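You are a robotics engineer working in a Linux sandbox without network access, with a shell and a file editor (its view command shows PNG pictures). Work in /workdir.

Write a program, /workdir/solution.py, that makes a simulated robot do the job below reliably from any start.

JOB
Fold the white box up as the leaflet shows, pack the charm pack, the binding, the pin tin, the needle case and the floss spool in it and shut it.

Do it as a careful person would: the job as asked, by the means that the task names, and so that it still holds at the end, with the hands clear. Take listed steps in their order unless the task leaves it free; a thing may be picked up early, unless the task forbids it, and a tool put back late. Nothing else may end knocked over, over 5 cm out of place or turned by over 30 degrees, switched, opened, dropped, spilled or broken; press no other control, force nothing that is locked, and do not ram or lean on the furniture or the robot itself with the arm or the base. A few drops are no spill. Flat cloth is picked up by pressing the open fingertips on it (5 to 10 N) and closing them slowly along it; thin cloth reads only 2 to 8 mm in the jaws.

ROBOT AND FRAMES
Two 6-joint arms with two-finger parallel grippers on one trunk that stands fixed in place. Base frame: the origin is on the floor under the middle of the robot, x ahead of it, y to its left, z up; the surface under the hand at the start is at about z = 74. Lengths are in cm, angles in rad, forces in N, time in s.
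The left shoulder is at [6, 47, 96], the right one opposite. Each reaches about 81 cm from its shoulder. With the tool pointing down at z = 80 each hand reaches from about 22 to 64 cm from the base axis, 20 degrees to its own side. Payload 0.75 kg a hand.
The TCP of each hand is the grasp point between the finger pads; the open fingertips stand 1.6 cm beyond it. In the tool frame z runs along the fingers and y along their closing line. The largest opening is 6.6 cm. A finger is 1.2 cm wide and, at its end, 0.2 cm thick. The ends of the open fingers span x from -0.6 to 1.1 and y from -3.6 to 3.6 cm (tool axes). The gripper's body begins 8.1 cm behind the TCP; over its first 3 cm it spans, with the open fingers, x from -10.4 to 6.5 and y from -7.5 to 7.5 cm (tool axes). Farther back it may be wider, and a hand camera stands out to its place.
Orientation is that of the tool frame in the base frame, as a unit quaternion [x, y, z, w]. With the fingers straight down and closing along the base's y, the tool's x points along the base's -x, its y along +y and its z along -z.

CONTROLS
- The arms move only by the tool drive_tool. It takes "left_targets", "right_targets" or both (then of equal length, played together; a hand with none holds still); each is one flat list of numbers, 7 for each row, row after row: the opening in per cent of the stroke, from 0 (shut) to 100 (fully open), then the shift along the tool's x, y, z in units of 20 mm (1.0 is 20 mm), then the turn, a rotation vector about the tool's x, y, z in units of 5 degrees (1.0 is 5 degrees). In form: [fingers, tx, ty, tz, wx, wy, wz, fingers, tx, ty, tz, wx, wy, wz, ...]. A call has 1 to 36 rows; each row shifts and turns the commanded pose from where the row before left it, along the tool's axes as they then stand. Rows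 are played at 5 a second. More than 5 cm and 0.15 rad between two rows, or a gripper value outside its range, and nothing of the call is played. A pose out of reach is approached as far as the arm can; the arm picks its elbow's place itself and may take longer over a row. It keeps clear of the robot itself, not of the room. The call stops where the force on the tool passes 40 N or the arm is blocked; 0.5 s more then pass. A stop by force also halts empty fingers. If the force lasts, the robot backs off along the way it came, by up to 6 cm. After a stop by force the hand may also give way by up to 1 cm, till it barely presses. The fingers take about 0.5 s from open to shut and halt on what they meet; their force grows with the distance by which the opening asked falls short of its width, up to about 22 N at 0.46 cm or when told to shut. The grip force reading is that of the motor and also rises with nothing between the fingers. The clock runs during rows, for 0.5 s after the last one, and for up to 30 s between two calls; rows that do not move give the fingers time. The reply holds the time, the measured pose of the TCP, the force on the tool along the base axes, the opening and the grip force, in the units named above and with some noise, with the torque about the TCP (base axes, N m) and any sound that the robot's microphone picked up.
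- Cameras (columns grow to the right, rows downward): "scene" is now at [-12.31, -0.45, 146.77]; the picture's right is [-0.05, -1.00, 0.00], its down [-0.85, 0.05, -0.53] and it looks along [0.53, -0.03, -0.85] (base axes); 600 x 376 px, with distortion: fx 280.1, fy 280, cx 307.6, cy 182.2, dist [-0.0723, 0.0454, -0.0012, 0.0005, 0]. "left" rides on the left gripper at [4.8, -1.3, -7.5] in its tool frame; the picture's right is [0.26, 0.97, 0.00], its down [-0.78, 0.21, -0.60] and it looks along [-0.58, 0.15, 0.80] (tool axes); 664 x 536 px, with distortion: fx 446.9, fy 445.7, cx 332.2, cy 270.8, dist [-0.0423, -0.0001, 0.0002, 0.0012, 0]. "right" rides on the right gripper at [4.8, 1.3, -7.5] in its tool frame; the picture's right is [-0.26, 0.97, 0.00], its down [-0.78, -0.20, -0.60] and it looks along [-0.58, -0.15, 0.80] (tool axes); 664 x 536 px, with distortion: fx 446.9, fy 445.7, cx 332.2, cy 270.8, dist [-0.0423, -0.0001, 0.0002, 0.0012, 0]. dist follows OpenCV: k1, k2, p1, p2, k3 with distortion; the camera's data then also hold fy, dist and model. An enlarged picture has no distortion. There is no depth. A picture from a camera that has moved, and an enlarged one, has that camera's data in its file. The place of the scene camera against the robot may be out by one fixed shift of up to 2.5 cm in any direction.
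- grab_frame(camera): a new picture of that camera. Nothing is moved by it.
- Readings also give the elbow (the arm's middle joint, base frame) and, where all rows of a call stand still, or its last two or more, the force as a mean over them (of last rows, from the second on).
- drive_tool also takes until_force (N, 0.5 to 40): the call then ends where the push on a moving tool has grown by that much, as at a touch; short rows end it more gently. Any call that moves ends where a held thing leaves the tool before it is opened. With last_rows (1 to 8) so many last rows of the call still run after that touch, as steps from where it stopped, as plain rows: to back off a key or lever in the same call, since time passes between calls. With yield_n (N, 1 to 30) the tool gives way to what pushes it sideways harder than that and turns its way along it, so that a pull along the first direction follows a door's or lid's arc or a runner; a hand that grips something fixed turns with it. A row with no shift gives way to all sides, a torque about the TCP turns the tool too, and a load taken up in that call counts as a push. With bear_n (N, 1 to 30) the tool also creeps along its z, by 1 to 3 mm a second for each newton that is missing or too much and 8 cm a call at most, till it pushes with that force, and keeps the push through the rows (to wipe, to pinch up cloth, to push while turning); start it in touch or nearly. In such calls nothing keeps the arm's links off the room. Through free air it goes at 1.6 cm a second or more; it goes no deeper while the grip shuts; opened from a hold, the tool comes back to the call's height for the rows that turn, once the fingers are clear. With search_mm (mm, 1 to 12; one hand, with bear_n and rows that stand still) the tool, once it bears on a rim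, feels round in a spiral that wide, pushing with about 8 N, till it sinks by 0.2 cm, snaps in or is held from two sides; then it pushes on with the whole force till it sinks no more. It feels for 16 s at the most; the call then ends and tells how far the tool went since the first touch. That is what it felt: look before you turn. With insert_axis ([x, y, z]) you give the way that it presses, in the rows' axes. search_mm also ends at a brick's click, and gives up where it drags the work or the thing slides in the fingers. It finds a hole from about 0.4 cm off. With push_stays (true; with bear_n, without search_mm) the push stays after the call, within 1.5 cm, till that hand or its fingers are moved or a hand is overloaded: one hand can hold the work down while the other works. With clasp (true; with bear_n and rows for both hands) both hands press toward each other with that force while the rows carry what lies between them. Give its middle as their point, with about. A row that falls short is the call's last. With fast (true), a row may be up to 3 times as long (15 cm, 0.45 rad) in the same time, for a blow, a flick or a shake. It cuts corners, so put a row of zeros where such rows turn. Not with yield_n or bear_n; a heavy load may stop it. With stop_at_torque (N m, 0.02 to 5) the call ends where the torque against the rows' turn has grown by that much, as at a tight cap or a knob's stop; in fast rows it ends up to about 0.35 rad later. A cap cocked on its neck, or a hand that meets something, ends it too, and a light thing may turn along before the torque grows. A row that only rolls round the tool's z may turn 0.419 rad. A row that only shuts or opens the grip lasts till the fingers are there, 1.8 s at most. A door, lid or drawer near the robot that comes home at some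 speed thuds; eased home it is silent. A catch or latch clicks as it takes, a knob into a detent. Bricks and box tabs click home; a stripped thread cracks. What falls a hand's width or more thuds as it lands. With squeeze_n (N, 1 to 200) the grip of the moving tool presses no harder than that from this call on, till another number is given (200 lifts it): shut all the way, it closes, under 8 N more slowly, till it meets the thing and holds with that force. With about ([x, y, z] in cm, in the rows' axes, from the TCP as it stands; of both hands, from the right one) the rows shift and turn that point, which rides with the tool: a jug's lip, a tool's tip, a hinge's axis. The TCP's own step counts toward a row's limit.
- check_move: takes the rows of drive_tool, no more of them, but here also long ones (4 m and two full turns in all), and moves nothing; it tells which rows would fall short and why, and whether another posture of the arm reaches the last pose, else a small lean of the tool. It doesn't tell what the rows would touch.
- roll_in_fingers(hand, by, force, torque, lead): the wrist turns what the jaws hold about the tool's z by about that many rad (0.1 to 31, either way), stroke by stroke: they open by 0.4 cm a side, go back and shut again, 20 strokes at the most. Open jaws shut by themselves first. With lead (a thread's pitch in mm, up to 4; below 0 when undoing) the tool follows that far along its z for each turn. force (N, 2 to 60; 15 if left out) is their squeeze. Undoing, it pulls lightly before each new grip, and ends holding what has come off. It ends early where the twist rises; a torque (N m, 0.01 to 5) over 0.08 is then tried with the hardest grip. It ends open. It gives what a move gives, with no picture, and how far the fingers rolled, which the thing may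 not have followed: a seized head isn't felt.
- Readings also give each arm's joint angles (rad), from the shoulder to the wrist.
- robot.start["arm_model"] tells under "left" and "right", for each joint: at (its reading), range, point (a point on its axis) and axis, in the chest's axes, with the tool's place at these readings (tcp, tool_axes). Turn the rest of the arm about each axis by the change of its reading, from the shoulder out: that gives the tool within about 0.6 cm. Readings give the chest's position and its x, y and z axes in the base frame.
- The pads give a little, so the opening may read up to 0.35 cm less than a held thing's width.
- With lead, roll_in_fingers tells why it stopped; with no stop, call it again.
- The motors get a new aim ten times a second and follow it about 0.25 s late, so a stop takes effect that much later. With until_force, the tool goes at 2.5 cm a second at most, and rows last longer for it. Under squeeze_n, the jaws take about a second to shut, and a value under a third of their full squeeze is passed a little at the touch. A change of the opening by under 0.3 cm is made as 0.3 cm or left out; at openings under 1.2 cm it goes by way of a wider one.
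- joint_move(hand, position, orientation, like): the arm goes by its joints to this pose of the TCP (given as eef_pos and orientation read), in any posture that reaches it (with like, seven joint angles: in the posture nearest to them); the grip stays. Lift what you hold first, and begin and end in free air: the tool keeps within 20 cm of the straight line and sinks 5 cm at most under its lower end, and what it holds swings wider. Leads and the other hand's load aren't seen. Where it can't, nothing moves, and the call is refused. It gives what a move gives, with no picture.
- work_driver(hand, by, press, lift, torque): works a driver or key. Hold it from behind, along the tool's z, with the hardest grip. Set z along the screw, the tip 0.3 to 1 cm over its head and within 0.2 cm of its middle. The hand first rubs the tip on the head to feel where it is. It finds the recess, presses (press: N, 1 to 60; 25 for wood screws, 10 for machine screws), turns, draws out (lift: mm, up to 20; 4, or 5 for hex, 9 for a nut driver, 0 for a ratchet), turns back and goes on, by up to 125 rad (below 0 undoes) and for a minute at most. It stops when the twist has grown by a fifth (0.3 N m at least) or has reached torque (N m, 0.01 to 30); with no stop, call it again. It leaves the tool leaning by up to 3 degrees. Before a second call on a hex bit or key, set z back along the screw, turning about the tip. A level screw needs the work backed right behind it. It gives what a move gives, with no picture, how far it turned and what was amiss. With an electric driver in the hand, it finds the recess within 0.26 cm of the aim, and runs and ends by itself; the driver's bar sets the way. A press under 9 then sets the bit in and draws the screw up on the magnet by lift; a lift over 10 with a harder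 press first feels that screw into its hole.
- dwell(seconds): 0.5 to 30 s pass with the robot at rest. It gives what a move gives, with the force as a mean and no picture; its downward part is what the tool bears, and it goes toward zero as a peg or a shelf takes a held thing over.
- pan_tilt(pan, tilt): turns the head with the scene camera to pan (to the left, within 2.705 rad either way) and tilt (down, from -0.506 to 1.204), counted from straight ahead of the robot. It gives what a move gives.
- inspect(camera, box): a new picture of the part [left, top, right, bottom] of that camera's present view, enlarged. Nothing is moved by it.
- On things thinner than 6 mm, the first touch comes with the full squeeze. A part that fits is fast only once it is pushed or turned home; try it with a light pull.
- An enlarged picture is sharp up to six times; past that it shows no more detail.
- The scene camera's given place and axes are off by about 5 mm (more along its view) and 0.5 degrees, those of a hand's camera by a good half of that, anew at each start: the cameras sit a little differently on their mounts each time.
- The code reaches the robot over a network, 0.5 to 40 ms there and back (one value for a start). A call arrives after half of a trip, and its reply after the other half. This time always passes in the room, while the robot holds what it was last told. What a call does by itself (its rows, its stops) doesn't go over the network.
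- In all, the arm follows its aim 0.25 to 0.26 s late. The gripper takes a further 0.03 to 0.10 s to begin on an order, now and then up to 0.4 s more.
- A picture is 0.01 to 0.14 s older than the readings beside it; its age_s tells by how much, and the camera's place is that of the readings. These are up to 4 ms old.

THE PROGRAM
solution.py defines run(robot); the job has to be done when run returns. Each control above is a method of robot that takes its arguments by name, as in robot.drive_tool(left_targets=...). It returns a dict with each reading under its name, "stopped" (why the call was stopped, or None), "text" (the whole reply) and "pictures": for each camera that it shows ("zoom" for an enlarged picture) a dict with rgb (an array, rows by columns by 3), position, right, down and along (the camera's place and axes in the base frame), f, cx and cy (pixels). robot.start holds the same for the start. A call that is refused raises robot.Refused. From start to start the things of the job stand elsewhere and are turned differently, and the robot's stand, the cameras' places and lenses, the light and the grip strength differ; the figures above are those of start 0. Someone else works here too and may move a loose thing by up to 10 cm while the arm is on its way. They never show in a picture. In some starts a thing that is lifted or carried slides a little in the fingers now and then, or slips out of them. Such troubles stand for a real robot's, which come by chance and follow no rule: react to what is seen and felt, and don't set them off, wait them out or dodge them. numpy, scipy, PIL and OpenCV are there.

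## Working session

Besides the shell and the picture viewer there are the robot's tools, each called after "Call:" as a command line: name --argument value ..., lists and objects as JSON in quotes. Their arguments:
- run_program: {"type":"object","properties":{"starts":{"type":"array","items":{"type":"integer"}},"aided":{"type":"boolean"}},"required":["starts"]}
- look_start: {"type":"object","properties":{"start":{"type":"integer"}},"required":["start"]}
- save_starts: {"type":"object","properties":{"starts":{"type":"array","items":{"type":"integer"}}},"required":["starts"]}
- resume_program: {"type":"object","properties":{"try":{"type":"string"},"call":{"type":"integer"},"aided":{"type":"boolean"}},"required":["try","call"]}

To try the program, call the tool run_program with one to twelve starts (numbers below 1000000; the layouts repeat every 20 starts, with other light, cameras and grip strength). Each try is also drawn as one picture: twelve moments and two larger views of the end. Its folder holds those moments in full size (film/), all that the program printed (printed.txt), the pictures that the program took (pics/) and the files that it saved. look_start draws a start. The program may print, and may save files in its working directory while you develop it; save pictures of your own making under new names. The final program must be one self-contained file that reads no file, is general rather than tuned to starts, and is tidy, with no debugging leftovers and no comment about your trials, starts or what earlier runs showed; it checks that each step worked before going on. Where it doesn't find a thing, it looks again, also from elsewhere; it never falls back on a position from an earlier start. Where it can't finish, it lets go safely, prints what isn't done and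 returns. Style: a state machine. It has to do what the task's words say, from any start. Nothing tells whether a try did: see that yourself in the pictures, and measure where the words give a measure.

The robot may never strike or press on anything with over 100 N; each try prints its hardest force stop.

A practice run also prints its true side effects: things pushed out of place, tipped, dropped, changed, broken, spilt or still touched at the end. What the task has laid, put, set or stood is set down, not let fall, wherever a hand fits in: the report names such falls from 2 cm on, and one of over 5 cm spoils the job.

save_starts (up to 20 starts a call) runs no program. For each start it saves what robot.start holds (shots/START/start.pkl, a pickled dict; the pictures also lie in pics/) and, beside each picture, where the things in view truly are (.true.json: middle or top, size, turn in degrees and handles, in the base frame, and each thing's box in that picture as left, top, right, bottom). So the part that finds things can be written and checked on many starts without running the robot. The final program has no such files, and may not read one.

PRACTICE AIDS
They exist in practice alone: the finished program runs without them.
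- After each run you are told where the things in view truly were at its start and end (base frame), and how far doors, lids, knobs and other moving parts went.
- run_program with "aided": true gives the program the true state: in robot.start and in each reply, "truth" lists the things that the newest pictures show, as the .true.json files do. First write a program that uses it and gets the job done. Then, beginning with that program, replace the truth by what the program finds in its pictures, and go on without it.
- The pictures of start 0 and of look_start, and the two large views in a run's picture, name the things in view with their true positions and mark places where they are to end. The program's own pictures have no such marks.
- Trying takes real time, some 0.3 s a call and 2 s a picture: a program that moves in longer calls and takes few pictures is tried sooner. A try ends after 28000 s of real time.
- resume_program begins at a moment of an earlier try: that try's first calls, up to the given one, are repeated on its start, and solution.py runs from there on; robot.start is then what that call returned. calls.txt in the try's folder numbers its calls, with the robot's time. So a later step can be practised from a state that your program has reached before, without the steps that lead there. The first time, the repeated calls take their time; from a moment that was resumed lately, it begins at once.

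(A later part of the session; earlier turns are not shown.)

Call:
run_program --starts '[320,321,322,324,326,329,318,336]' --aided true

```text
start 320: the program ran to its end; ended at 1107 s after 543 calls; force stops 2, the hardest at 40 N; side effects: none; picture: runs/097_start320/film.png
truly, at the start (base frame, cm): white box middle [43.1, 22.2, 74.1], turned -6.0 degrees; charm pack middle [52.4, -8.8, 75.7], turned -86.0 degrees; white box inside top [43.1, 22.4, 74.3], turned -6.0 degrees; binding middle [47.4, -16.4, 75.9], turned -90.0 degrees; pin tin middle [42.4, -8.4, 75.7], turned -90.0 degrees; needle case middle [33.4, -10.0, 75.6], turned -96.0 degrees; floss spool middle [37.9, -16.9, 76.0], turned -90.0 degrees; kit box parts board middle [43.4, -12.4, 74.4], turned -90.0 degrees; white box inner wall middle [41.2, 4.8, 74.1], turned to 0.0 degrees (shut 90.0, open 0.0); white box left front ear middle [30.3, 11.3, 74.1], turned to -0.0 degrees (shut 90.0, open 0.0); white box wall top middle [41.5, 7.5, 74.1], turned to -0.0 degrees (shut 90.0, open 0.0); white box left side middle [31.6, 23.5, 74.1], turned to 0.0 degrees (shut 90.0, open 0.0); white box front wall middle [41.8, 10.2, 74.1], turned to -0.0 degrees (shut 90.0, open 0.0); white box right front ear middle [53.2, 8.8, 74.1], turned to -0.0 degrees (shut 90.0, open 0.0); doll quilt middle [64.1, -33.2, 75.9], its own corners [[61.7, -37.5, 74.1], [55.2, -32.1, 74.1], [77.2, -33.3, 74.1], [72.4, -44.7, 74.1]], 26% lying open; white box left back ear middle [33.0, 35.4, 74.1], turned to 0.0 degrees (shut 90.0, open 0.0)
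truly, at the end (base frame, cm): white box middle [33.8, 10.6, 74.1], turned -6.0 degrees; charm pack middle [30.7, 14.2, 75.2], turned -98.0 degrees; white box inside top [33.9, 10.8, 74.3], turned -6.0 degrees; pin tin middle [29.3, 7.9, 75.2], turned -90.0 degrees; needle case middle [38.8, 6.6, 75.1], turned -96.0 degrees; white box back wall middle [34.8, 20.3, 76.6], turned to 87.7 degrees (shut 90.0, open 0.0); white box lid middle [33.9, 11.3, 78.6], turned to 94.4 degrees (shut 90.0, open 0.0); kit box parts board middle [43.4, -12.4, 74.4], turned -90.0 degrees; white box right lid wing middle [42.6, 10.2, 76.7], turned to 87.8 degrees (shut 90.0, open 0.0); white box left lid wing middle [25.2, 11.9, 76.7], turned to 88.0 degrees (shut 90.0, open 0.0); white box right side middle [43.0, 9.7, 76.6], turned to 89.6 degrees (shut 90.0, open 0.0); white box left side middle [24.7, 11.5, 76.6], turned to 89.5 degrees (shut 90.0, open 0.0); white box wall top middle [32.9, 1.3, 79.0], turned to 81.3 degrees (shut 90.0, open 0.0); white box front wall middle [32.9, 1.0, 76.6], turned to 89.5 degrees (shut 90.0, open 0.0); white box inner wall middle [33.0, 1.7, 76.7], turned to 97.8 degrees (shut 90.0, open 0.0); white box right front ear middle [39.1, 0.7, 76.6], turned to 89.6 degrees (shut 90.0, open 0.0)
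truly, parts that move: white box inner wall turns from 90 (shut) to 0 (open) degrees: 0 at the start, -0.1 to 110.8 on the way, 97.8 at the end; white box left front ear turns from 90 (shut) to 0 (open) degrees: -0 at the start, -61 to 147.2 on the way, 89.6 at the end; white box wall top turns from 90 (shut) to 0 (open) degrees: -0 at the start, -1.2 to 97.5 on the way, 81.3 at the end; white box left side turns from 90 (shut) to 0 (open) degrees: 0 at the start, 0 to 155.3 on the way, 89.5 at the end; white box front wall turns from 90 (shut) to 0 (open) degrees: -0 at the start, -0.8 to 90.6 on the way, 89.5 at the end; white box right front ear turns from 90 (shut) to 0 (open) degrees: -0 at the start, -46.9 to 147.8 on the way, 89.6 at the end; white box left back ear turns from 90 (shut) to 0 (open) degrees: 0 at the start, -61 to 143.6 on the way, 89.4 at the end; white box back wall turns from 90 (shut) to 0 (open) degrees: -0 at the start, -0.9 to 89.3 on the way, 87.7 at the end
None 543 [33.8 10.6 -5.6] Iw=98 LF=90 Wt=81 Ls=90 Fw=90 RF=90 LB=89 Bw=88 LW=88 Lid=94 RB=90 Rs=90 RW=88 Tk=85

start 321: the program ran to its end; ended at 1118 s after 552 calls; force stops 0; side effects: none; picture: runs/097_start321/film.png
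truly, at the start (base frame, cm): white box middle [42.2, 22.7, 74.1], turned -7.0 degrees; charm pack middle [52.3, -8.2, 75.7], turned -91.0 degrees; white box inside top [42.3, 22.9, 74.3], turned -7.0 degrees; binding middle [46.7, -15.3, 75.9], turned -95.0 degrees; pin tin middle [42.4, -6.9, 75.7], turned -95.0 degrees; needle case middle [33.3, -7.7, 75.6], turned -101.0 degrees; floss spool middle [37.2, -15.0, 76.0], turned -95.0 degrees; white box back wall middle [43.7, 34.7, 74.1], turned to -0.0 degrees (shut 90.0, open 0.0); white box right side middle [53.7, 21.3, 74.1], turned to 0.0 degrees (shut 90.0, open 0.0); white box right back ear middle [55.1, 33.3, 74.1], turned to 0.0 degrees (shut 90.0, open 0.0); white box left side middle [30.8, 24.1, 74.1], turned to 0.0 degrees (shut 90.0, open 0.0); white box left back ear middle [32.2, 36.0, 74.1], turned to 0.0 degrees (shut 90.0, open 0.0); white box front wall middle [40.8, 10.7, 74.1], turned to -0.0 degrees (shut 90.0, open 0.0); white box lid middle [45.0, 46.1, 74.1], turned to 0.0 degrees (shut 90.0, open 0.0); white box right front ear middle [52.3, 9.2, 74.1], turned to -0.0 degrees (shut 90.0, open 0.0); kit box parts board middle [43.0, -11.0, 74.4], turned -95.0 degrees
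truly, at the end (base frame, cm): white box middle [33.2, 11.5, 74.1], turned -5.0 degrees; charm pack middle [30.0, 14.8, 75.2], turned -95.0 degrees; white box inside top [33.2, 11.7, 74.3], turned -5.0 degrees; binding middle [37.0, 14.1, 75.4], turned -94.0 degrees; pin tin middle [28.4, 8.5, 75.2], turned -95.0 degrees; needle case middle [38.1, 7.7, 75.1], turned -95.0 degrees; floss spool middle [33.7, 7.2, 75.5], turned -94.0 degrees; white box back wall middle [34.0, 21.2, 76.6], turned to 88.1 degrees (shut 90.0, open 0.0); white box lid middle [33.3, 12.2, 78.6], turned to 94.0 degrees (shut 90.0, open 0.0); kit box parts board middle [43.0, -11.0, 74.4], turned -95.0 degrees; white box right lid wing middle [42.0, 11.2, 76.7], turned to 87.8 degrees (shut 90.0, open 0.0); white box left lid wing middle [24.5, 12.6, 76.7], turned to 88.8 degrees (shut 90.0, open 0.0); white box right side middle [42.4, 10.8, 76.6], turned to 89.5 degrees (shut 90.0, open 0.0); white box left side middle [24.1, 12.3, 76.6], turned to 89.5 degrees (shut 90.0, open 0.0); white box wall top middle [32.5, 2.2, 79.0], turned to 78.7 degrees (shut 90.0, open 0.0); white box front wall middle [32.5, 1.9, 76.6], turned to 89.5 degrees (shut 90.0, open 0.0)
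truly, parts that move: white box back wall turns from 90 (shut) to 0 (open) degrees: -0 at the start, -1.5 to 89.5 on the way, 88.1 at the end; white box right side turns from 90 (shut) to 0 (open) degrees: 0 at the start, 0 to 151.9 on the way, 89.5 at the end; white box right back ear turns from 90 (shut) to 0 (open) degrees: 0 at the start, -43.1 to 149.5 on the way, 89.5 at the end; white box left side turns from 90 (shut) to 0 (open) degrees: 0 at the start, 0 to 156.2 on the way, 89.5 at the end; white box left back ear turns from 90 (shut) to 0 (open) degrees: 0 at the start, -64 to 143.4 on the way, 89.4 at the end; white box front wall turns from 90 (shut) to 0 (open) degrees: -0 at the start, -3.7 to 90.6 on the way, 89.5 at the end; white box lid turns from 90 (shut) to 0 (open) degrees: 0 at the start, -1.1 to 94 on the way, 94 at the end; white box right front ear turns from 90 (shut) to 0 (open) degrees: -0 at the start, -42.6 to 148.8 on the way, 89.6 at the end
None 552 [33.2 11.5 -4.7] Bw=88 Rs=90 RB=90 Ls=90 LB=89 Fw=90 Lid=94 RF=90 Wt=79 LW=89 LF=90 Iw=100 RW=88 Tk=86

start 322: the program ran to its end; ended at 1125 s after 544 calls; force stops 1, the hardest at 40 N; side effects: none; picture: runs/097_start322/film.png
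truly, at the start (base frame, cm): white box middle [42.6, 18.3, 74.1], turned -7.0 degrees; charm pack middle [53.4, -6.6, 75.7], turned -77.0 degrees; white box inside top [42.7, 18.5, 74.3], turned -7.0 degrees; binding middle [49.6, -14.8, 75.9], turned -81.0 degrees; pin tin middle [43.4, -7.6, 75.7], turned -81.0 degrees; needle case middle [34.8, -10.4, 75.6], turned -87.0 degrees; floss spool middle [40.3, -16.7, 76.0], turned -81.0 degrees; white box front wall middle [41.3, 6.3, 74.1], turned to -0.0 degrees (shut 90.0, open 0.0); kit box parts board middle [45.0, -11.4, 74.4], turned -81.0 degrees; white box wall top middle [40.9, 3.6, 74.1], turned to -0.0 degrees (shut 90.0, open 0.0); white box left side middle [31.2, 19.7, 74.1], turned to 0.0 degrees (shut 90.0, open 0.0); white box left front ear middle [29.8, 7.5, 74.1], turned to -0.0 degrees (shut 90.0, open 0.0); white box inner wall middle [40.6, 0.9, 74.1], turned to 0.0 degrees (shut 90.0, open 0.0); white box right side middle [54.1, 17.0, 74.1], turned to 0.0 degrees (shut 90.0, open 0.0); white box right front ear middle [52.7, 4.8, 74.1], turned to -0.0 degrees (shut 90.0, open 0.0); white box back wall middle [44.0, 30.3, 74.1], turned to -0.0 degrees (shut 90.0, open 0.0)
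truly, at the end (base frame, cm): white box middle [33.0, 11.1, 74.1], turned -6.0 degrees; charm pack middle [29.9, 14.2, 75.2], turned -96.0 degrees; white box inside top [33.0, 11.2, 74.3], turned -6.0 degrees; pin tin middle [28.2, 7.8, 75.2], turned -82.0 degrees; needle case middle [37.9, 6.6, 75.1], turned -96.0 degrees; floss spool middle [33.5, 6.7, 75.5], turned -82.0 degrees; white box back wall middle [34.0, 20.8, 76.6], turned to 87.5 degrees (shut 90.0, open 0.0); white box right back ear middle [40.4, 19.7, 76.6], turned to 89.4 degrees (shut 90.0, open 0.0); white box lid middle [33.1, 11.8, 78.6], turned to 94.5 degrees (shut 90.0, open 0.0); kit box parts board middle [45.1, -11.6, 74.4], turned -82.0 degrees; white box right lid wing middle [41.8, 10.6, 76.7], turned to 87.8 degrees (shut 90.0, open 0.0); white box left lid wing middle [24.4, 12.4, 76.7], turned to 88.7 degrees (shut 90.0, open 0.0); white box right side middle [42.1, 10.1, 76.6], turned to 89.7 degrees (shut 90.0, open 0.0); white box left side middle [23.9, 12.0, 76.6], turned to 89.6 degrees (shut 90.0, open 0.0); white box wall top middle [32.1, 1.8, 79.0], turned to 79.7 degrees (shut 90.0, open 0.0); white box front wall middle [32.0, 1.4, 76.6], turned to 89.5 degrees (shut 90.0, open 0.0)
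truly, parts that move: white box front wall turns from 90 (shut) to 0 (open) degrees: -0 at the start, -1.9 to 90.9 on the way, 89.5 at the end; white box wall top turns from 90 (shut) to 0 (open) degrees: -0 at the start, -1.7 to 97.7 on the way, 79.7 at the end; white box left side turns from 90 (shut) to 0 (open) degrees: 0 at the start, 0 to 154.8 on the way, 89.6 at the end; white box left front ear turns from 90 (shut) to 0 (open) degrees: -0 at the start, -59.5 to 148.2 on the way, 89.6 at the end; white box inner wall turns from 90 (shut) to 0 (open) degrees: 0 at the start, 0 to 109.3 on the way, 99.3 at the end; white box right side turns from 90 (shut) to 0 (open) degrees: 0 at the start, 0 to 153.1 on the way, 89.7 at the end; white box right front ear turns from 90 (shut) to 0 (open) degrees: -0 at the start, -53.8 to 148.4 on the way, 89.6 at the end; white box back wall turns from 90 (shut) to 0 (open) degrees: -0 at the start, -1.1 to 88.4 on the way, 87.5 at the end
None 544 [33.  11.1 -6. ] Fw=90 Wt=80 Ls=90 LF=90 Iw=99 Rs=90 RF=90 Bw=88 LB=90 LW=89 Lid=94 RB=89 RW=88 Tk=85

start 324: the program ran to its end; ended at 1359 s after 682 calls; force stops 6, the hardest at 40 N; side effects: none; picture: runs/097_start324/film.png
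truly, at the start (base frame, cm): white box middle [43.8, 21.2, 74.1], turned 20.0 degrees; charm pack middle [50.6, -9.0, 75.7], turned -86.0 degrees; white box inside top [43.7, 21.4, 74.3], turned 20.0 degrees; binding middle [45.6, -16.5, 75.9], turned -90.0 degrees; pin tin middle [40.6, -8.5, 75.7], turned -90.0 degrees; needle case middle [31.6, -10.0, 75.6], turned -96.0 degrees; floss spool middle [36.1, -17.0, 76.0], turned -90.0 degrees; white box left side middle [33.0, 17.2, 74.1], turned to 0.0 degrees (shut 90.0, open 0.0); kit box parts board middle [41.6, -12.5, 74.4], turned -90.0 degrees; white box left back ear middle [28.8, 28.4, 74.1], turned to 0.0 degrees (shut 90.0, open 0.0); white box back wall middle [39.6, 32.5, 74.1], turned to -0.0 degrees (shut 90.0, open 0.0); white box left front ear middle [37.2, 5.7, 74.1], turned to -0.0 degrees (shut 90.0, open 0.0); white box front wall middle [48.0, 9.9, 74.1], turned to -0.0 degrees (shut 90.0, open 0.0); white box wall top middle [49.0, 7.3, 74.1], turned to -0.0 degrees (shut 90.0, open 0.0); white box right side middle [54.6, 25.3, 74.1], turned to 0.0 degrees (shut 90.0, open 0.0); white box inner wall middle [49.9, 4.8, 74.1], turned to 0.0 degrees (shut 90.0, open 0.0)
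truly, at the end (base frame, cm): white box middle [33.0, 11.5, 74.1], turned -4.0 degrees; charm pack middle [29.4, 14.8, 75.2], turned -93.0 degrees; white box inside top [33.0, 11.6, 74.3], turned -4.0 degrees; pin tin middle [28.4, 8.2, 75.2], turned -89.0 degrees; needle case middle [38.0, 7.6, 75.1], turned -94.0 degrees; floss spool middle [33.4, 7.5, 75.5], turned -90.0 degrees; white box back wall middle [33.6, 21.2, 76.6], turned to 87.5 degrees (shut 90.0, open 0.0); white box lid middle [33.0, 12.2, 78.6], turned to 94.5 degrees (shut 90.0, open 0.0); kit box parts board middle [41.6, -12.5, 74.4], turned -90.0 degrees; white box right lid wing middle [41.8, 11.4, 76.7], turned to 87.8 degrees (shut 90.0, open 0.0); white box right side middle [42.1, 10.9, 76.6], turned to 89.6 degrees (shut 90.0, open 0.0); white box left lid wing middle [24.3, 12.5, 76.7], turned to 88.5 degrees (shut 90.0, open 0.0); white box left side middle [23.8, 12.0, 76.6], turned to 89.6 degrees (shut 90.0, open 0.0); white box wall top middle [32.4, 2.1, 79.0], turned to 78.7 degrees (shut 90.0, open 0.0); white box front wall middle [32.4, 1.8, 76.6], turned to 89.5 degrees (shut 90.0, open 0.0); white box right front ear middle [38.6, 1.8, 76.6], turned to 89.6 degrees (shut 90.0, open 0.0)
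truly, parts that move: white box left side turns from 90 (shut) to 0 (open) degrees: 0 at the start, 0 to 154.9 on the way, 89.6 at the end; white box left back ear turns from 90 (shut) to 0 (open) degrees: 0 at the start, -59.5 to 144.2 on the way, 89.8 at the end; white box back wall turns from 90 (shut) to 0 (open) degrees: -0 at the start, -1.3 to 89 on the way, 87.5 at the end; white box left front ear turns from 90 (shut) to 0 (open) degrees: -0 at the start, -59.5 to 147.1 on the way, 89.6 at the end; white box front wall turns from 90 (shut) to 0 (open) degrees: -0 at the start, -3 to 90.6 on the way, 89.5 at the end; white box wall top turns from 90 (shut) to 0 (open) degrees: -0 at the start, -0.8 to 97.9 on the way, 78.7 at the end; white box right side turns from 90 (shut) to 0 (open) degrees: 0 at the start, 0 to 150.2 on the way, 89.6 at the end; white box inner wall turns from 90 (shut) to 0 (open) degrees: 0 at the start, -0.1 to 109.9 on the way, 100.2 at the end
None 682 [33.  11.5 -3.4] Ls=90 LB=90 Bw=88 LF=90 Fw=90 Wt=79 Rs=90 Iw=100 RB=90 Lid=94 LW=88 RW=88 RF=90 Tk=85

start 326: the program ran to its end; ended at 1168 s after 574 calls; force stops 0; side effects: none; picture: runs/097_start326/film.png
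truly, at the start (base frame, cm): white box middle [44.7, 20.9, 74.1], turned 0.0 degrees; charm pack middle [51.7, -8.0, 75.7], turned -86.0 degrees; white box inside top [44.7, 21.1, 74.3], turned 0.0 degrees; binding middle [46.6, -15.5, 75.9], turned -90.0 degrees; pin tin middle [41.7, -7.5, 75.7], turned -90.0 degrees; needle case middle [32.7, -8.9, 75.6], turned -96.0 degrees; floss spool middle [37.1, -16.0, 76.0], turned -90.0 degrees; white box left side middle [33.2, 21.0, 74.1], turned to 0.0 degrees (shut 90.0, open 0.0); white box left front ear middle [33.1, 8.7, 74.1], turned to -0.0 degrees (shut 90.0, open 0.0); white box front wall middle [44.7, 8.9, 74.1], turned to -0.0 degrees (shut 90.0, open 0.0); white box wall top middle [44.7, 6.1, 74.1], turned to -0.0 degrees (shut 90.0, open 0.0); white box inner wall middle [44.7, 3.4, 74.1], turned to 0.0 degrees (shut 90.0, open 0.0); white box left back ear middle [33.2, 33.0, 74.1], turned to 0.0 degrees (shut 90.0, open 0.0); white box back wall middle [44.7, 33.0, 74.1], turned to -0.0 degrees (shut 90.0, open 0.0); white box right side middle [56.3, 20.9, 74.1], turned to 0.0 degrees (shut 90.0, open 0.0); white box right front ear middle [56.3, 8.7, 74.1], turned to -0.0 degrees (shut 90.0, open 0.0)
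truly, at the end (base frame, cm): white box middle [33.4, 11.9, 74.1], turned -5.0 degrees; charm pack middle [30.3, 15.4, 75.2], turned -96.0 degrees; white box inside top [33.4, 12.0, 74.3], turned -5.0 degrees; pin tin middle [28.6, 8.9, 75.2], turned -90.0 degrees; needle case middle [38.1, 8.2, 75.1], turned -96.0 degrees; floss spool middle [33.9, 7.9, 75.5], turned -92.0 degrees; white box back wall middle [34.3, 21.6, 76.6], turned to 88.3 degrees (shut 90.0, open 0.0); white box lid middle [33.4, 12.5, 78.6], turned to 93.8 degrees (shut 90.0, open 0.0); kit box parts board middle [42.6, -11.5, 74.4], turned -90.0 degrees; white box right lid wing middle [42.1, 11.5, 76.7], turned to 87.8 degrees (shut 90.0, open 0.0); white box left lid wing middle [24.7, 13.1, 76.7], turned to 89.1 degrees (shut 90.0, open 0.0); white box right side middle [42.5, 11.0, 76.6], turned to 89.5 degrees (shut 90.0, open 0.0); white box left side middle [24.2, 12.7, 76.6], turned to 89.6 degrees (shut 90.0, open 0.0); white box wall top middle [32.5, 2.6, 79.0], turned to 82.4 degrees (shut 90.0, open 0.0); white box front wall middle [32.5, 2.2, 76.6], turned to 89.5 degrees (shut 90.0, open 0.0); white box right front ear middle [38.7, 2.0, 76.6], turned to 89.6 degrees (shut 90.0, open 0.0)
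truly, parts that move: white box left side turns from 90 (shut) to 0 (open) degrees: 0 at the start, 0 to 155.2 on the way, 89.6 at the end; white box left front ear turns from 90 (shut) to 0 (open) degrees: -0 at the start, -60.6 to 148 on the way, 89.6 at the end; white box front wall turns from 90 (shut) to 0 (open) degrees: -0 at the start, -1 to 90.6 on the way, 89.5 at the end; white box wall top turns from 90 (shut) to 0 (open) degrees: -0 at the start, -0.1 to 97.7 on the way, 82.4 at the end; white box inner wall turns from 90 (shut) to 0 (open) degrees: 0 at the start, -0.5 to 108.4 on the way, 96.7 at the end; white box left back ear turns from 90 (shut) to 0 (open) degrees: 0 at the start, -60.6 to 146.3 on the way, 89.5 at the end; white box back wall turns from 90 (shut) to 0 (open) degrees: -0 at the start, -1.9 to 89.8 on the way, 88.3 at the end; white box right side turns from 90 (shut) to 0 (open) degrees: 0 at the start, 0 to 151.7 on the way, 89.5 at the end
None 574 [33.4 11.9 -5.3] Ls=90 LF=90 Fw=90 Wt=82 Iw=97 LB=90 Bw=88 Rs=90 RF=90 LW=89 Lid=94 RB=90 RW=88 Tk=87

start 329: the program ran to its end; ended at 1144 s after 574 calls; force stops 1, the hardest at 40 N; side effects: none; picture: runs/097_start329/film.png
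truly, at the start (base frame, cm): white box middle [42.2, 22.7, 74.1], turned 17.0 degrees; charm pack middle [51.5, -7.5, 75.7], turned -81.0 degrees; white box inside top [42.1, 22.8, 74.3], turned 17.0 degrees; binding middle [47.1, -15.4, 75.9], turned -85.0 degrees; pin tin middle [41.5, -7.9, 75.7], turned -85.0 degrees; needle case middle [32.6, -10.1, 75.6], turned -91.0 degrees; floss spool middle [37.7, -16.7, 76.0], turned -85.0 degrees; white box left side middle [31.1, 19.2, 74.1], turned to 0.0 degrees (shut 90.0, open 0.0); kit box parts board middle [42.8, -11.8, 74.4], turned -85.0 degrees; white box left front ear middle [34.8, 7.5, 74.1], turned to -0.0 degrees (shut 90.0, open 0.0); white box front wall middle [45.8, 11.1, 74.1], turned to -0.0 degrees (shut 90.0, open 0.0); white box wall top middle [46.6, 8.5, 74.1], turned to -0.0 degrees (shut 90.0, open 0.0); white box left back ear middle [27.6, 30.7, 74.1], turned to 0.0 degrees (shut 90.0, open 0.0); white box inner wall middle [47.4, 5.9, 74.1], turned to 0.0 degrees (shut 90.0, open 0.0); white box back wall middle [38.6, 34.2, 74.1], turned to -0.0 degrees (shut 90.0, open 0.0); white box right side middle [53.2, 26.1, 74.1], turned to 0.0 degrees (shut 90.0, open 0.0)
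truly, at the end (base frame, cm): white box middle [33.3, 11.3, 74.1], turned -5.0 degrees; charm pack middle [30.4, 14.9, 75.2], turned -95.0 degrees; white box inside top [33.3, 11.5, 74.3], turned -5.0 degrees; pin tin middle [28.6, 8.2, 75.2], turned -85.0 degrees; needle case middle [38.1, 7.6, 75.1], turned -97.0 degrees; floss spool middle [34.1, 7.6, 75.5], turned -95.0 degrees; white box back wall middle [34.2, 21.0, 76.6], turned to 87.8 degrees (shut 90.0, open 0.0); white box lid middle [33.4, 12.0, 78.6], turned to 94.3 degrees (shut 90.0, open 0.0); kit box parts board middle [42.8, -11.8, 74.4], turned -85.0 degrees; white box right lid wing middle [42.1, 10.9, 76.7], turned to 87.8 degrees (shut 90.0, open 0.0); white box left lid wing middle [24.7, 12.5, 76.7], turned to 89.2 degrees (shut 90.0, open 0.0); white box right side middle [42.5, 10.4, 76.6], turned to 89.5 degrees (shut 90.0, open 0.0); white box left side middle [24.2, 12.2, 76.6], turned to 89.5 degrees (shut 90.0, open 0.0); white box wall top middle [32.4, 2.0, 79.0], turned to 78.6 degrees (shut 90.0, open 0.0); white box front wall middle [32.4, 1.7, 76.6], turned to 89.5 degrees (shut 90.0, open 0.0); white box inner wall middle [32.5, 2.4, 76.7], turned to 100.4 degrees (shut 90.0, open 0.0)
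truly, parts that move: white box left side turns from 90 (shut) to 0 (open) degrees: 0 at the start, 0 to 157.8 on the way, 89.5 at the end; white box left front ear turns from 90 (shut) to 0 (open) degrees: -0 at the start, -69 to 148.1 on the way, 89.6 at the end; white box front wall turns from 90 (shut) to 0 (open) degrees: -0 at the start, -2.4 to 90.8 on the way, 89.5 at the end; white box wall top turns from 90 (shut) to 0 (open) degrees: -0 at the start, -1.2 to 97.9 on the way, 78.6 at the end; white box left back ear turns from 90 (shut) to 0 (open) degrees: 0 at the start, -68.9 to 144.5 on the way, 89.4 at the end; white box inner wall turns from 90 (shut) to 0 (open) degrees: 0 at the start, -0.1 to 109.6 on the way, 100.4 at the end; white box back wall turns from 90 (shut) to 0 (open) degrees: -0 at the start, -1.1 to 89.6 on the way, 87.8 at the end; white box right side turns from 90 (shut) to 0 (open) degrees: 0 at the start, 0 to 153.5 on the way, 89.5 at the end
None 574 [33.3 11.3 -5.6] Ls=90 LF=90 Fw=90 Wt=79 LB=89 Iw=100 Bw=88 Rs=90 Lid=94 RB=90 LW=89 RW=88 RF=90 Tk=86

start 318: the program ran to its end; ended at 1211 s after 614 calls; force stops 3, the hardest at 40 N; side effects: none; picture: runs/097_start318/film.png
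truly, at the start (base frame, cm): white box middle [41.8, 19.7, 74.1], turned -11.0 degrees; charm pack middle [51.0, -8.5, 75.7], turned -86.0 degrees; white box inside top [41.9, 19.9, 74.3], turned -11.0 degrees; binding middle [46.0, -16.0, 75.9], turned -90.0 degrees; pin tin middle [41.0, -8.0, 75.7], turned -90.0 degrees; needle case middle [32.0, -9.5, 75.6], turned -96.0 degrees; floss spool middle [36.5, -16.5, 76.0], turned -90.0 degrees; kit box parts board middle [42.0, -12.0, 74.4], turned -90.0 degrees; white box inner wall middle [38.3, 2.6, 74.1], turned to 0.0 degrees (shut 90.0, open 0.0); white box wall top middle [38.9, 5.2, 74.1], turned to -0.0 degrees (shut 90.0, open 0.0); white box left side middle [30.5, 22.0, 74.1], turned to 0.0 degrees (shut 90.0, open 0.0); white box left front ear middle [28.1, 10.0, 74.1], turned to -0.0 degrees (shut 90.0, open 0.0); white box front wall middle [39.4, 7.9, 74.1], turned to -0.0 degrees (shut 90.0, open 0.0); white box right front ear middle [50.7, 5.4, 74.1], turned to -0.0 degrees (shut 90.0, open 0.0); white box left back ear middle [32.9, 33.8, 74.1], turned to 0.0 degrees (shut 90.0, open 0.0); white box back wall middle [44.2, 31.6, 74.1], turned to -0.0 degrees (shut 90.0, open 0.0)
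truly, at the end (base frame, cm): white box middle [32.9, 11.3, 74.1], turned -5.0 degrees; white box inside top [32.9, 11.4, 74.3], turned -5.0 degrees; pin tin middle [28.0, 8.3, 75.2], turned -91.0 degrees; needle case middle [37.7, 7.4, 75.1], turned -94.0 degrees; white box back wall middle [33.7, 21.0, 76.6], turned to 87.5 degrees (shut 90.0, open 0.0); white box right back ear middle [40.1, 20.0, 76.6], turned to 89.8 degrees (shut 90.0, open 0.0); white box lid middle [32.9, 12.0, 78.6], turned to 94.5 degrees (shut 90.0, open 0.0); kit box parts board middle [42.0, -12.0, 74.4], turned -90.0 degrees; white box right lid wing middle [41.6, 11.0, 76.7], turned to 87.8 degrees (shut 90.0, open 0.0); white box right side middle [42.0, 10.5, 76.6], turned to 89.5 degrees (shut 90.0, open 0.0); white box left lid wing middle [24.2, 12.4, 76.7], turned to 88.1 degrees (shut 90.0, open 0.0); white box left side middle [23.7, 12.0, 76.6], turned to 89.5 degrees (shut 90.0, open 0.0); white box wall top middle [32.1, 1.9, 79.0], turned to 80.6 degrees (shut 90.0, open 0.0); white box front wall middle [32.1, 1.6, 76.6], turned to 89.5 degrees (shut 90.0, open 0.0); white box right front ear middle [38.3, 1.4, 76.6], turned to 89.6 degrees (shut 90.0, open 0.0); white box inner wall middle [32.1, 2.3, 76.7], turned to 98.5 degrees (shut 90.0, open 0.0)
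truly, parts that move: white box inner wall turns from 90 (shut) to 0 (open) degrees: 0 at the start, -0.1 to 110.1 on the way, 98.5 at the end; white box wall top turns from 90 (shut) to 0 (open) degrees: -0 at the start, -0.2 to 98.1 on the way, 80.6 at the end; white box left side turns from 90 (shut) to 0 (open) degrees: 0 at the start, 0 to 155.6 on the way, 89.5 at the end; white box left front ear turns from 90 (shut) to 0 (open) degrees: -0 at the start, -62.1 to 150.5 on the way, 89.6 at the end; white box front wall turns from 90 (shut) to 0 (open) degrees: -0 at the start, -2.8 to 90.8 on the way, 89.5 at the end; white box right front ear turns from 90 (shut) to 0 (open) degrees: -0 at the start, -55.9 to 147.6 on the way, 89.6 at the end; white box left back ear turns from 90 (shut) to 0 (open) degrees: 0 at the start, -62.1 to 146.4 on the way, 89.7 at the end; white box back wall turns from 90 (shut) to 0 (open) degrees: -0 at the start, -2 to 89.2 on the way, 87.5 at the end
None 614 [32.9 11.3 -4.7] Iw=98 Wt=81 Ls=90 LF=90 Fw=90 RF=90 LB=90 Bw=88 Rs=90 LW=88 Lid=94 RB=90 RW=88 Tk=85

start 336: the program ran to its end; ended at 1126 s after 563 calls; force stops 1, the hardest at 40 N; side effects: none; picture: runs/097_start336/film.png
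truly, at the start (base frame, cm): white box middle [41.7, 22.3, 74.1], turned 0.0 degrees; charm pack middle [50.6, -9.0, 75.7], turned -86.0 degrees; white box inside top [41.7, 22.5, 74.3], turned 0.0 degrees; binding middle [45.6, -16.5, 75.9], turned -90.0 degrees; pin tin middle [40.6, -8.5, 75.7], turned -90.0 degrees; needle case middle [31.6, -10.0, 75.6], turned -96.0 degrees; floss spool middle [36.1, -17.0, 76.0], turned -90.0 degrees; kit box parts board middle [41.6, -12.5, 74.4], turned -90.0 degrees; white box left front ear middle [30.2, 10.1, 74.1], turned to -0.0 degrees (shut 90.0, open 0.0); white box left side middle [30.2, 22.4, 74.1], turned to 0.0 degrees (shut 90.0, open 0.0); white box inner wall middle [41.7, 4.8, 74.1], turned to 0.0 degrees (shut 90.0, open 0.0); white box front wall middle [41.7, 10.3, 74.1], turned to -0.0 degrees (shut 90.0, open 0.0); white box wall top middle [41.7, 7.5, 74.1], turned to -0.0 degrees (shut 90.0, open 0.0); white box left back ear middle [30.2, 34.4, 74.1], turned to 0.0 degrees (shut 90.0, open 0.0); white box right front ear middle [53.3, 10.1, 74.1], turned to -0.0 degrees (shut 90.0, open 0.0); white box back wall middle [41.7, 34.4, 74.1], turned to -0.0 degrees (shut 90.0, open 0.0)
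truly, at the end (base frame, cm): white box middle [33.8, 11.7, 74.1], turned -4.0 degrees; charm pack middle [30.4, 15.1, 75.2], turned -95.0 degrees; white box inside top [33.8, 11.9, 74.3], turned -4.0 degrees; binding middle [37.9, 14.3, 75.4], turned -89.0 degrees; pin tin middle [29.2, 9.0, 75.2], turned -89.0 degrees; needle case middle [38.7, 7.7, 75.1], turned -95.0 degrees; floss spool middle [34.1, 7.4, 75.5], turned -90.0 degrees; white box back wall middle [34.6, 21.4, 76.6], turned to 88.4 degrees (shut 90.0, open 0.0); white box lid middle [33.9, 12.4, 78.6], turned to 93.7 degrees (shut 90.0, open 0.0); kit box parts board middle [41.6, -12.5, 74.4], turned -90.0 degrees; white box right lid wing middle [42.6, 11.5, 76.7], turned to 87.8 degrees (shut 90.0, open 0.0); white box left lid wing middle [25.1, 12.8, 76.7], turned to 89.0 degrees (shut 90.0, open 0.0); white box right side middle [43.0, 11.0, 76.6], turned to 89.5 degrees (shut 90.0, open 0.0); white box left side middle [24.7, 12.5, 76.6], turned to 89.5 degrees (shut 90.0, open 0.0); white box wall top middle [33.1, 2.4, 79.0], turned to 80.7 degrees (shut 90.0, open 0.0); white box front wall middle [33.1, 2.1, 76.6], turned to 89.5 degrees (shut 90.0, open 0.0)
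truly, parts that move: white box left front ear turns from 90 (shut) to 0 (open) degrees: -0 at the start, -65.2 to 144.7 on the way, 89.6 at the end; white box left side turns from 90 (shut) to 0 (open) degrees: 0 at the start, 0 to 156.6 on the way, 89.5 at the end; white box inner wall turns from 90 (shut) to 0 (open) degrees: 0 at the start, -0.1 to 107.7 on the way, 98.3 at the end; white box front wall turns from 90 (shut) to 0 (open) degrees: -0 at the start, -2.4 to 90.6 on the way, 89.5 at the end; white box wall top turns from 90 (shut) to 0 (open) degrees: -0 at the start, -0.2 to 98 on the way, 80.7 at the end; white box left back ear turns from 90 (shut) to 0 (open) degrees: 0 at the start, -65.1 to 145.4 on the way, 89.9 at the end; white box right front ear turns from 90 (shut) to 0 (open) degrees: -0 at the start, -28.5 to 148 on the way, 89.6 at the end; white box back wall turns from 90 (shut) to 0 (open) degrees: -0 at the start, -1 to 89.2 on the way, 88.4 at the end
None 563 [33.8 11.7 -4.4] LF=90 Ls=90 Iw=98 Fw=90 Wt=81 LB=90 RF=90 Bw=88 LW=89 Lid=94 RB=91 Rs=90 RW=88 Tk=86
```

```bash
cd /workdir && cp -r src src_097 && cp final.py fallback_097.py && python3 show.py 097 | grep -v "^pack\|^shut\|^fold_wings: @[0-9]*$\|^raise_back: @[0-9]*$\|^fold_tuck: @[0-9]*$\|^set_lid: @[0-9]*$" | sed 's/\[goal[^]]*\]\]//g' | cut -c1-560
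```

```text
##### 097_start318
find_blank: @0 [1.0/156] [1.0/182] [0.9/59] [1.0/65] [0.9/86] [1.0/159] [1.0/137] [1.0/293] [1.0/226] [0.9/194] [0.4/95] [0.6/118] E-1.6,1.7,0.4
fold_sides: @34 !39F E0.1,-0.1,0.1 @44 !52F @57 Ls16(-1)^42 @68 Ls31(-1)^68 @79 !89F Ls69(+0)^136 @93 !101H  LB-34(+0)^-6 LF-34(-1)^-6 Ls93(-1)^156 @109 mv Ls89(-1) Rs8(-1) @129 Rs17(-1)^50 @141 Rs32(-3)^68 @153 mv Rs41(-1)^80 @178 Rs68(+2)^135 @194 !204H  RB-30(+0)^-5 RF-30(-1)^-5 Rs92(+1)^154 @211
fold_front_ears: @211 mv LF89(+1)^150 @237 mv RF87(+1)^147 @261
raise_front: @261 Iw11(+0)^35 @273 mv Rs91(+1) Fw51(+2)^91 Iw16(+6)^32 Wt8(-8)^18 @295
lock_front: @295 mv click, click Fw90(+0) Iw100(+0)^110 RF90(+0) Wt79(+1)^98
fold_back_ears: @336 mv LB86(+0)^146 @363 RB87(+0)^148 @381
raise_back: @381 mv Bw41(+1)^91 Lid19(-2)^40 @408
fold_wings: @408 LW88(-2)^151 Lid14(-1) Tk-23(+3)
fold_wings: @424 RW88(+0)^147
fold_tuck: @440 Bw30(-1) Lid18(+1) Tk58(-2)^108
set_lid: @455 Bw51(+3)^91 Lid45(-4)^75 Tk63(+3)
== END None 614
##### 097_start320
find_blank: @0 [1.0/159] [1.0/188] [0.9/66] [0.8/62] [0.9/91] [0.9/182] [0.9/109] [1.0/253] [1.0/315] [1.0/182] [1.0/212] [1.0/201] E0.6,-1.1,0.1
fold_sides: @34 Ls14(-1)^40 E-0.0,0.4,0.8 @44 !50F Ls30(-1) @55 Ls68(-1)^129 @69 !77H  LB-33(+0)^-6 LF-33(-1)^-6 Ls93(-1)^155 @85 mv Ls90(-1) Rs6(-1) @103 Rs16(-1)^48 @115 mv Rs31(-3)^68 @133 Rs63(+3)^125 @147 !151F !156H  RB-24(+0)^-2 RF-24(+0)^-2 Rs90(+1)^151 @164
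fold_front_ears: @164 mv LF86(+1)^147 @190 RF87(+1)^148 @207
raise_front: @207 Iw13(-3)^41 @218 mv Fw50(+1)^91 Iw17(+1)^37 @241
lock_front: @241 mv !265H !266H click, click Fw90(+0) Iw100(+0)^111 LF90(+0) RF90(+0) Wt79(+1)^97
fold_back_ears: @282 mv LB84(+1)^144 @308 RB87(+0)^148 @327
raise_back: @327 mv Bw43(+1)^91 Lid20(-2)^41 @353
fold_wings: @353 LW88(-3)^152 Lid14(-2)^24 Tk-20(-5)
fold_wings: @371 RW88(+1)^150 Tk-22(-1)
fold_tuck: @387 Bw32(-1) Lid19(+2) Tk57(+10)^107
set_lid: @402 Bw51(+3)^91 LB87(-2) Lid46(-4)^76 Tk63(+4)^72
== END None 543
##### 097_start321
find_blank: @0 [1.0/154] [1.0/158] [0.9/79] [0.9/78] [0.9/82] [1.0/189] [0.9/120] [0.9/265] [0.9/307] [1.0/167] [1.0/153] [1.0/195] E-0.6,-0.3,0.6
fold_sides: @34 Ls14(-1)^42 E0.2,-0.1,0.2 @44 Ls30(+0)^67 @54 Ls66(-15)^130 @69 Ls70(-1)^139 @81 !90H  LB-36(+0)^-8 LF-36(+0)^-8 Ls94(-1)^155 @97 mv Ls90(-1) Rs9(+0) @115 Rs18(-1)^50 @126 Rs31(-2)^69 @136 mv Rs64(+3)^124 @158  RB-20(+0)^-5 RF-20(-1)^-5 Rs90(+1)^152 @175
fold_front_ears: @175 mv LF87(+1)^148 @199 RF87(+1)^148 @218
raise_front: @218 Iw14(-2)^42 @229 mv Fw51(+1)^90 Iw17(+1)^33 @251
lock_front: @251 mv click, click Fw90(+0) Iw100(+0)^110 LF90(+0) RF90(+0) Wt79(+1)^97
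fold_back_ears: @287 mv LB84(+1)^143 @316 RB87(+1)^149 @336
raise_back: @336 mv Bw42(+4)^91 Lid18(-4)^40 E0.2,0.2,0.7 @361
fold_wings: @361 LW89(-3)^151 Lid14(-2)^24 Tk-22(+0)
fold_wings: @377 RW86(+1)^150
fold_tuck: @394 Bw33(+1) Lid17(+0) Tk58(-1)^108
set_lid: @409 Bw51(+4)^91 Lid44(-5)^75 Tk64(+3)
== END None 552
##### 097_start322
find_blank: @0 [1.0/163] [1.0/159] [1.0/59] [0.9/70] [0.9/92] [0.9/188] [1.0/130] [1.0/258] [1.0/261] [0.9/163] [0.7/124] [0.6/124] E-0.8,-2.2,0.6
fold_sides: @34 !39F Ls3(+0) E0.2,0.4,0.9 @44 Ls17(-1)^45 @54 Ls32(-1)^70 @64 Ls66(+0)^131 @77 !86H  LB-33(+0)^-5 LF-32(-1)^-5 Ls92(-1)^155 @94 mv Ls89(-1) Rs9(-1) @112 Rs19(-2)^52 @123 Rs33(-4)^72 @134 Rs69(+2)^135 @149 !159H  RB-29(+0)^-5 RF-28(-1)^-5 Rs91(+1)^153 @166
fold_front_ears: @166 mv LF87(+1)^148 @190 RF87(+1)^148 @209
raise_front: @209 Iw13(-2)^41 @221 mv Fw51(+1)^90 Iw18(+0)^34 @243
lock_front: @243 mv click, click Fw90(+0) Iw100(+0)^109 LF90(+0) RF90(+0) Wt79(+1)^98
fold_back_ears: @280 mv LB87(+0)^147 @307 RB86(+0)^147 @326
raise_back: @326 mv Bw43(+2)^91 Lid18(-2)^39 @351
fold_wings: @351 LW89(-3)^151 Lid15(-1)^25 Tk-22(-1)
fold_wings: @367 RW87(+1)^150
fold_tuck: @383 Bw33(+0) Lid19(-1) Tk58(+0)^108
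set_lid: @398 Bw49(+2)^89 Lid47(-3)^78 Tk66(+2)^120
== END None 544
##### 097_start324
find_blank: @0 [0.9/115] [1.0/138] [0.9/37] [0.9/98] [0.9/85] [1.0/207] [0.9/118] [1.0/226] [1.0/312] [0.8/133] [0.6/117] [0.9/179] E-0.6,1.1,-0.1
fold_sides: @34 !40F E0.2,-0.2,-0.2 @45 !51F @56 @68 mv @87 @97 mv Ls16(-1)^43 @119 Ls29(+0)^65 @129 !135F Ls39(+0)^84 @139 LF0(+11) Ls63(-17)^127 @152 !160F Ls68(-1)^134 @164 mv !185F  LB-32(-9)^-6 LF-32(+0)^-6 Ls92(-1)^155 @192 mv Ls89(-1) Rs5(-1) @210 !216F Rs8(-1) @221 Rs19(-2)^51 @232 mv Rs33(-5)^71 @249 Rs63(+4)^124 @263 !276H  Rs73(+3)^135 @284 mv !299H !300H  RB-22(+0)^-5 RF-22(+7)^-5 Rs90(+1)^150 @307
fold_front_ears: @307 mv LF86(+0)^147 @331 RF87(+1)^149 @351
raise_front: @351 Iw14(-3)^41 @362 mv Fw51(+0)^91 Iw18(+2)^34 @385
lock_front: @385 mv click, click Fw90(+0) Iw100(+0)^110 LF90(+0) RF90(+0) Wt79(+1)^98
fold_back_ears: @423 mv LB85(+2)^144 @448 RB88(+1)^149 @466
raise_back: @466 mv Bw41(+1)^91 Lid19(-1)^40 @491
fold_wings: @491 LW88(-3)^150 Lid14(-2)^23 Tk-21(-3)
fold_wings: @507 RW87(+3)^151
fold_tuck: @524 Bw32(+3) Lid19(-3) Tk57(+1)^107
set_lid: @541 Bw51(+7)^90 Lid45(-7)^76 Tk63(+3)
== END None 682
##### 097_start326
find_blank: @0 [1.0/175] [1.0/156] [1.0/66] [0.9/74] [0.9/106] [0.7/130] [1.0/120] [1.0/248] [1.0/315] [0.8/145] [0.8/153] [1.0/208] E-0.7,-1.3,0.4
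fold_sides: @34 Ls16(-1)^42 E0.3,0.0,-0.1 @45 Ls31(-1)^67 @55 Ls68(-1)^134 @68  LB-34(+0)^-4 LF-33(-1)^-4 Ls92(-1)^155 @85 mv Rs7(-1) @103 Rs19(-2)^50 @114 Rs33(-5)^71 @125 mv Rs66(+3)^131 @146  RB-24(+0)^-4 RF-25(+0)^-4 Rs91(+1)^152 @163
fold_front_ears: @163 mv LF87(+1)^148 @187 RF88(+1)^149 @206
raise_front: @206 Iw14(+0)^39 @218 mv Rs91(+1) Fw50(+1)^91 Iw17(+1)^34 @241
lock_front: @241 mv !265H !266H Fw89(-1) Iw102(+7) LF90(-2) Ls90(-3) Wt77(+0)^98
raise_front: @283
lock_front: @283 click, click Iw99(+1) Wt80(+0)
fold_back_ears: @299 mv LB86(+1)^146 @325 RB88(+0)^149 @345
raise_back: @345 mv Bw42(+2)^91 Lid18(-2)^39 E0.3,0.3,0.1 @370
fold_wings: @370 LW89(-3)^149 Lid15(-1) Tk-23(-2)
fold_wings: @386 RW87(+2)^149
fold_tuck: @402 Bw34(+1) Lid16(-1) Tk59(+0)^108
set_lid: @419 Bw51(+5)^91 Lid46(-6)^76 Tk67(+4)^124
== END None 574
##### 097_start329
find_blank: @0 [0.9/110] [1.0/145] [1.0/53] [0.9/92] [0.9/97] [1.0/185] [0.9/112] [1.0/228] [1.0/326] [1.0/131] [0.9/152] [0.9/180] E-1.0,1.7,0.4
fold_sides: @34 !39F E0.3,0.2,0.6 @44 @55 Ls14(-1)^39 @65 Ls28(-1)^64 @75 Ls39(-1)^83 @86 Ls69(-1)^136 @100  LB-39(+0)^-7 LF-38(-1)^-7 Ls94(-1)^158 @117 mv Ls90(-1) Rs9(-1) @135 Rs19(-2)^53 @146 Rs32(-4)^70 @157 Rs71(+2)^136 @172 !185H  RB-29(+0)^-5 RF-29(+0)^-5 Rs92(+1)^154 @192
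fold_front_ears: @192 mv LF87(+0)^148 @218 RF87(+1)^148 @238
raise_front: @238 Iw13(-3)^39 @249 mv Fw51(-2)^91 Iw18(+12)^36 Wt7(-7)^18 @271
lock_front: @271 mv click, click Fw90(+0) Iw100(+0)^110 LF90(+0) Wt79(+1)^98
fold_back_ears: @309 mv LB85(+1)^144 @336 RB88(+0)^150 @356
raise_back: @356 mv Bw42(+0)^91 Lid18(+0)^39 @384
fold_wings: @384 LW90(-3)^150 Lid13(-1)^22 Tk-20(-2)
fold_wings: @402 RW88(+1)^150 Tk-23(-2)
fold_tuck: @418 Bw31(+1) Lid18(-1) Tk58(+0)^108
set_lid: @433 Bw51(+2)^90 Lid46(-2)^76 Tk63(+1)^72
== END None 574
##### 097_start336
find_blank: @0 [1.0/150] [1.0/135] [0.9/77] [0.8/68] [0.8/71] [0.7/122] [0.6/69] [0.9/214] [1.0/312] [0.6/125] [0.8/142] [0.9/184] E-0.8,0.5,0.6
fold_sides: @34 Ls15(-1)^42 E0.3,-0.4,0.0 @44 !49F Ls30(+0) @54 LB-1(+4) Ls69(-1)^136 @71 !80H  LB-37(+0)^-6 LF-36(-1)^-6 Ls93(-1)^157 @87 mv Ls90(-1) Rs8(+0) @105 Rs17(-1)^50 @117 mv Rs29(-2)^64 @139 Rs39(-7)^84 @149 Rs62(+3)^124 @162 !174H  RB-11(+0) RF-12(-1) Rs88(+1)^147 @182
fold_front_ears: @182 mv LF85(+1)^144 Ls87(-1) @206 RF87(+1)^148 @223
raise_front: @223 Iw11(+0)^34 @235 mv Fw51(+1)^91 Iw14(+0)^31 @258
lock_front: @258 mv click, click Fw90(+0) Iw100(+0) LF90(+0) Ls90(+0) RF90(+0) Wt80(+0)^98
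fold_back_ears: @298 mv LB85(+1)^145 E0.3,-0.1,-0.2 @325 RB87(+0)^148 @343
raise_back: @343 mv Bw41(+2)^91 Lid18(-2)^39 @368
fold_wings: @368 LW89(-3)^150 Tk-22(+0)
fold_wings: @385 Lid14(-3) RW86(+2)^150
fold_tuck: @404 Bw32(+1) Lid18(-1) Tk59(-1)^108
set_lid: @419 Bw51(+6)^90 Lid46(-6)^76 Tk66(+5)^120
== END None 563
```

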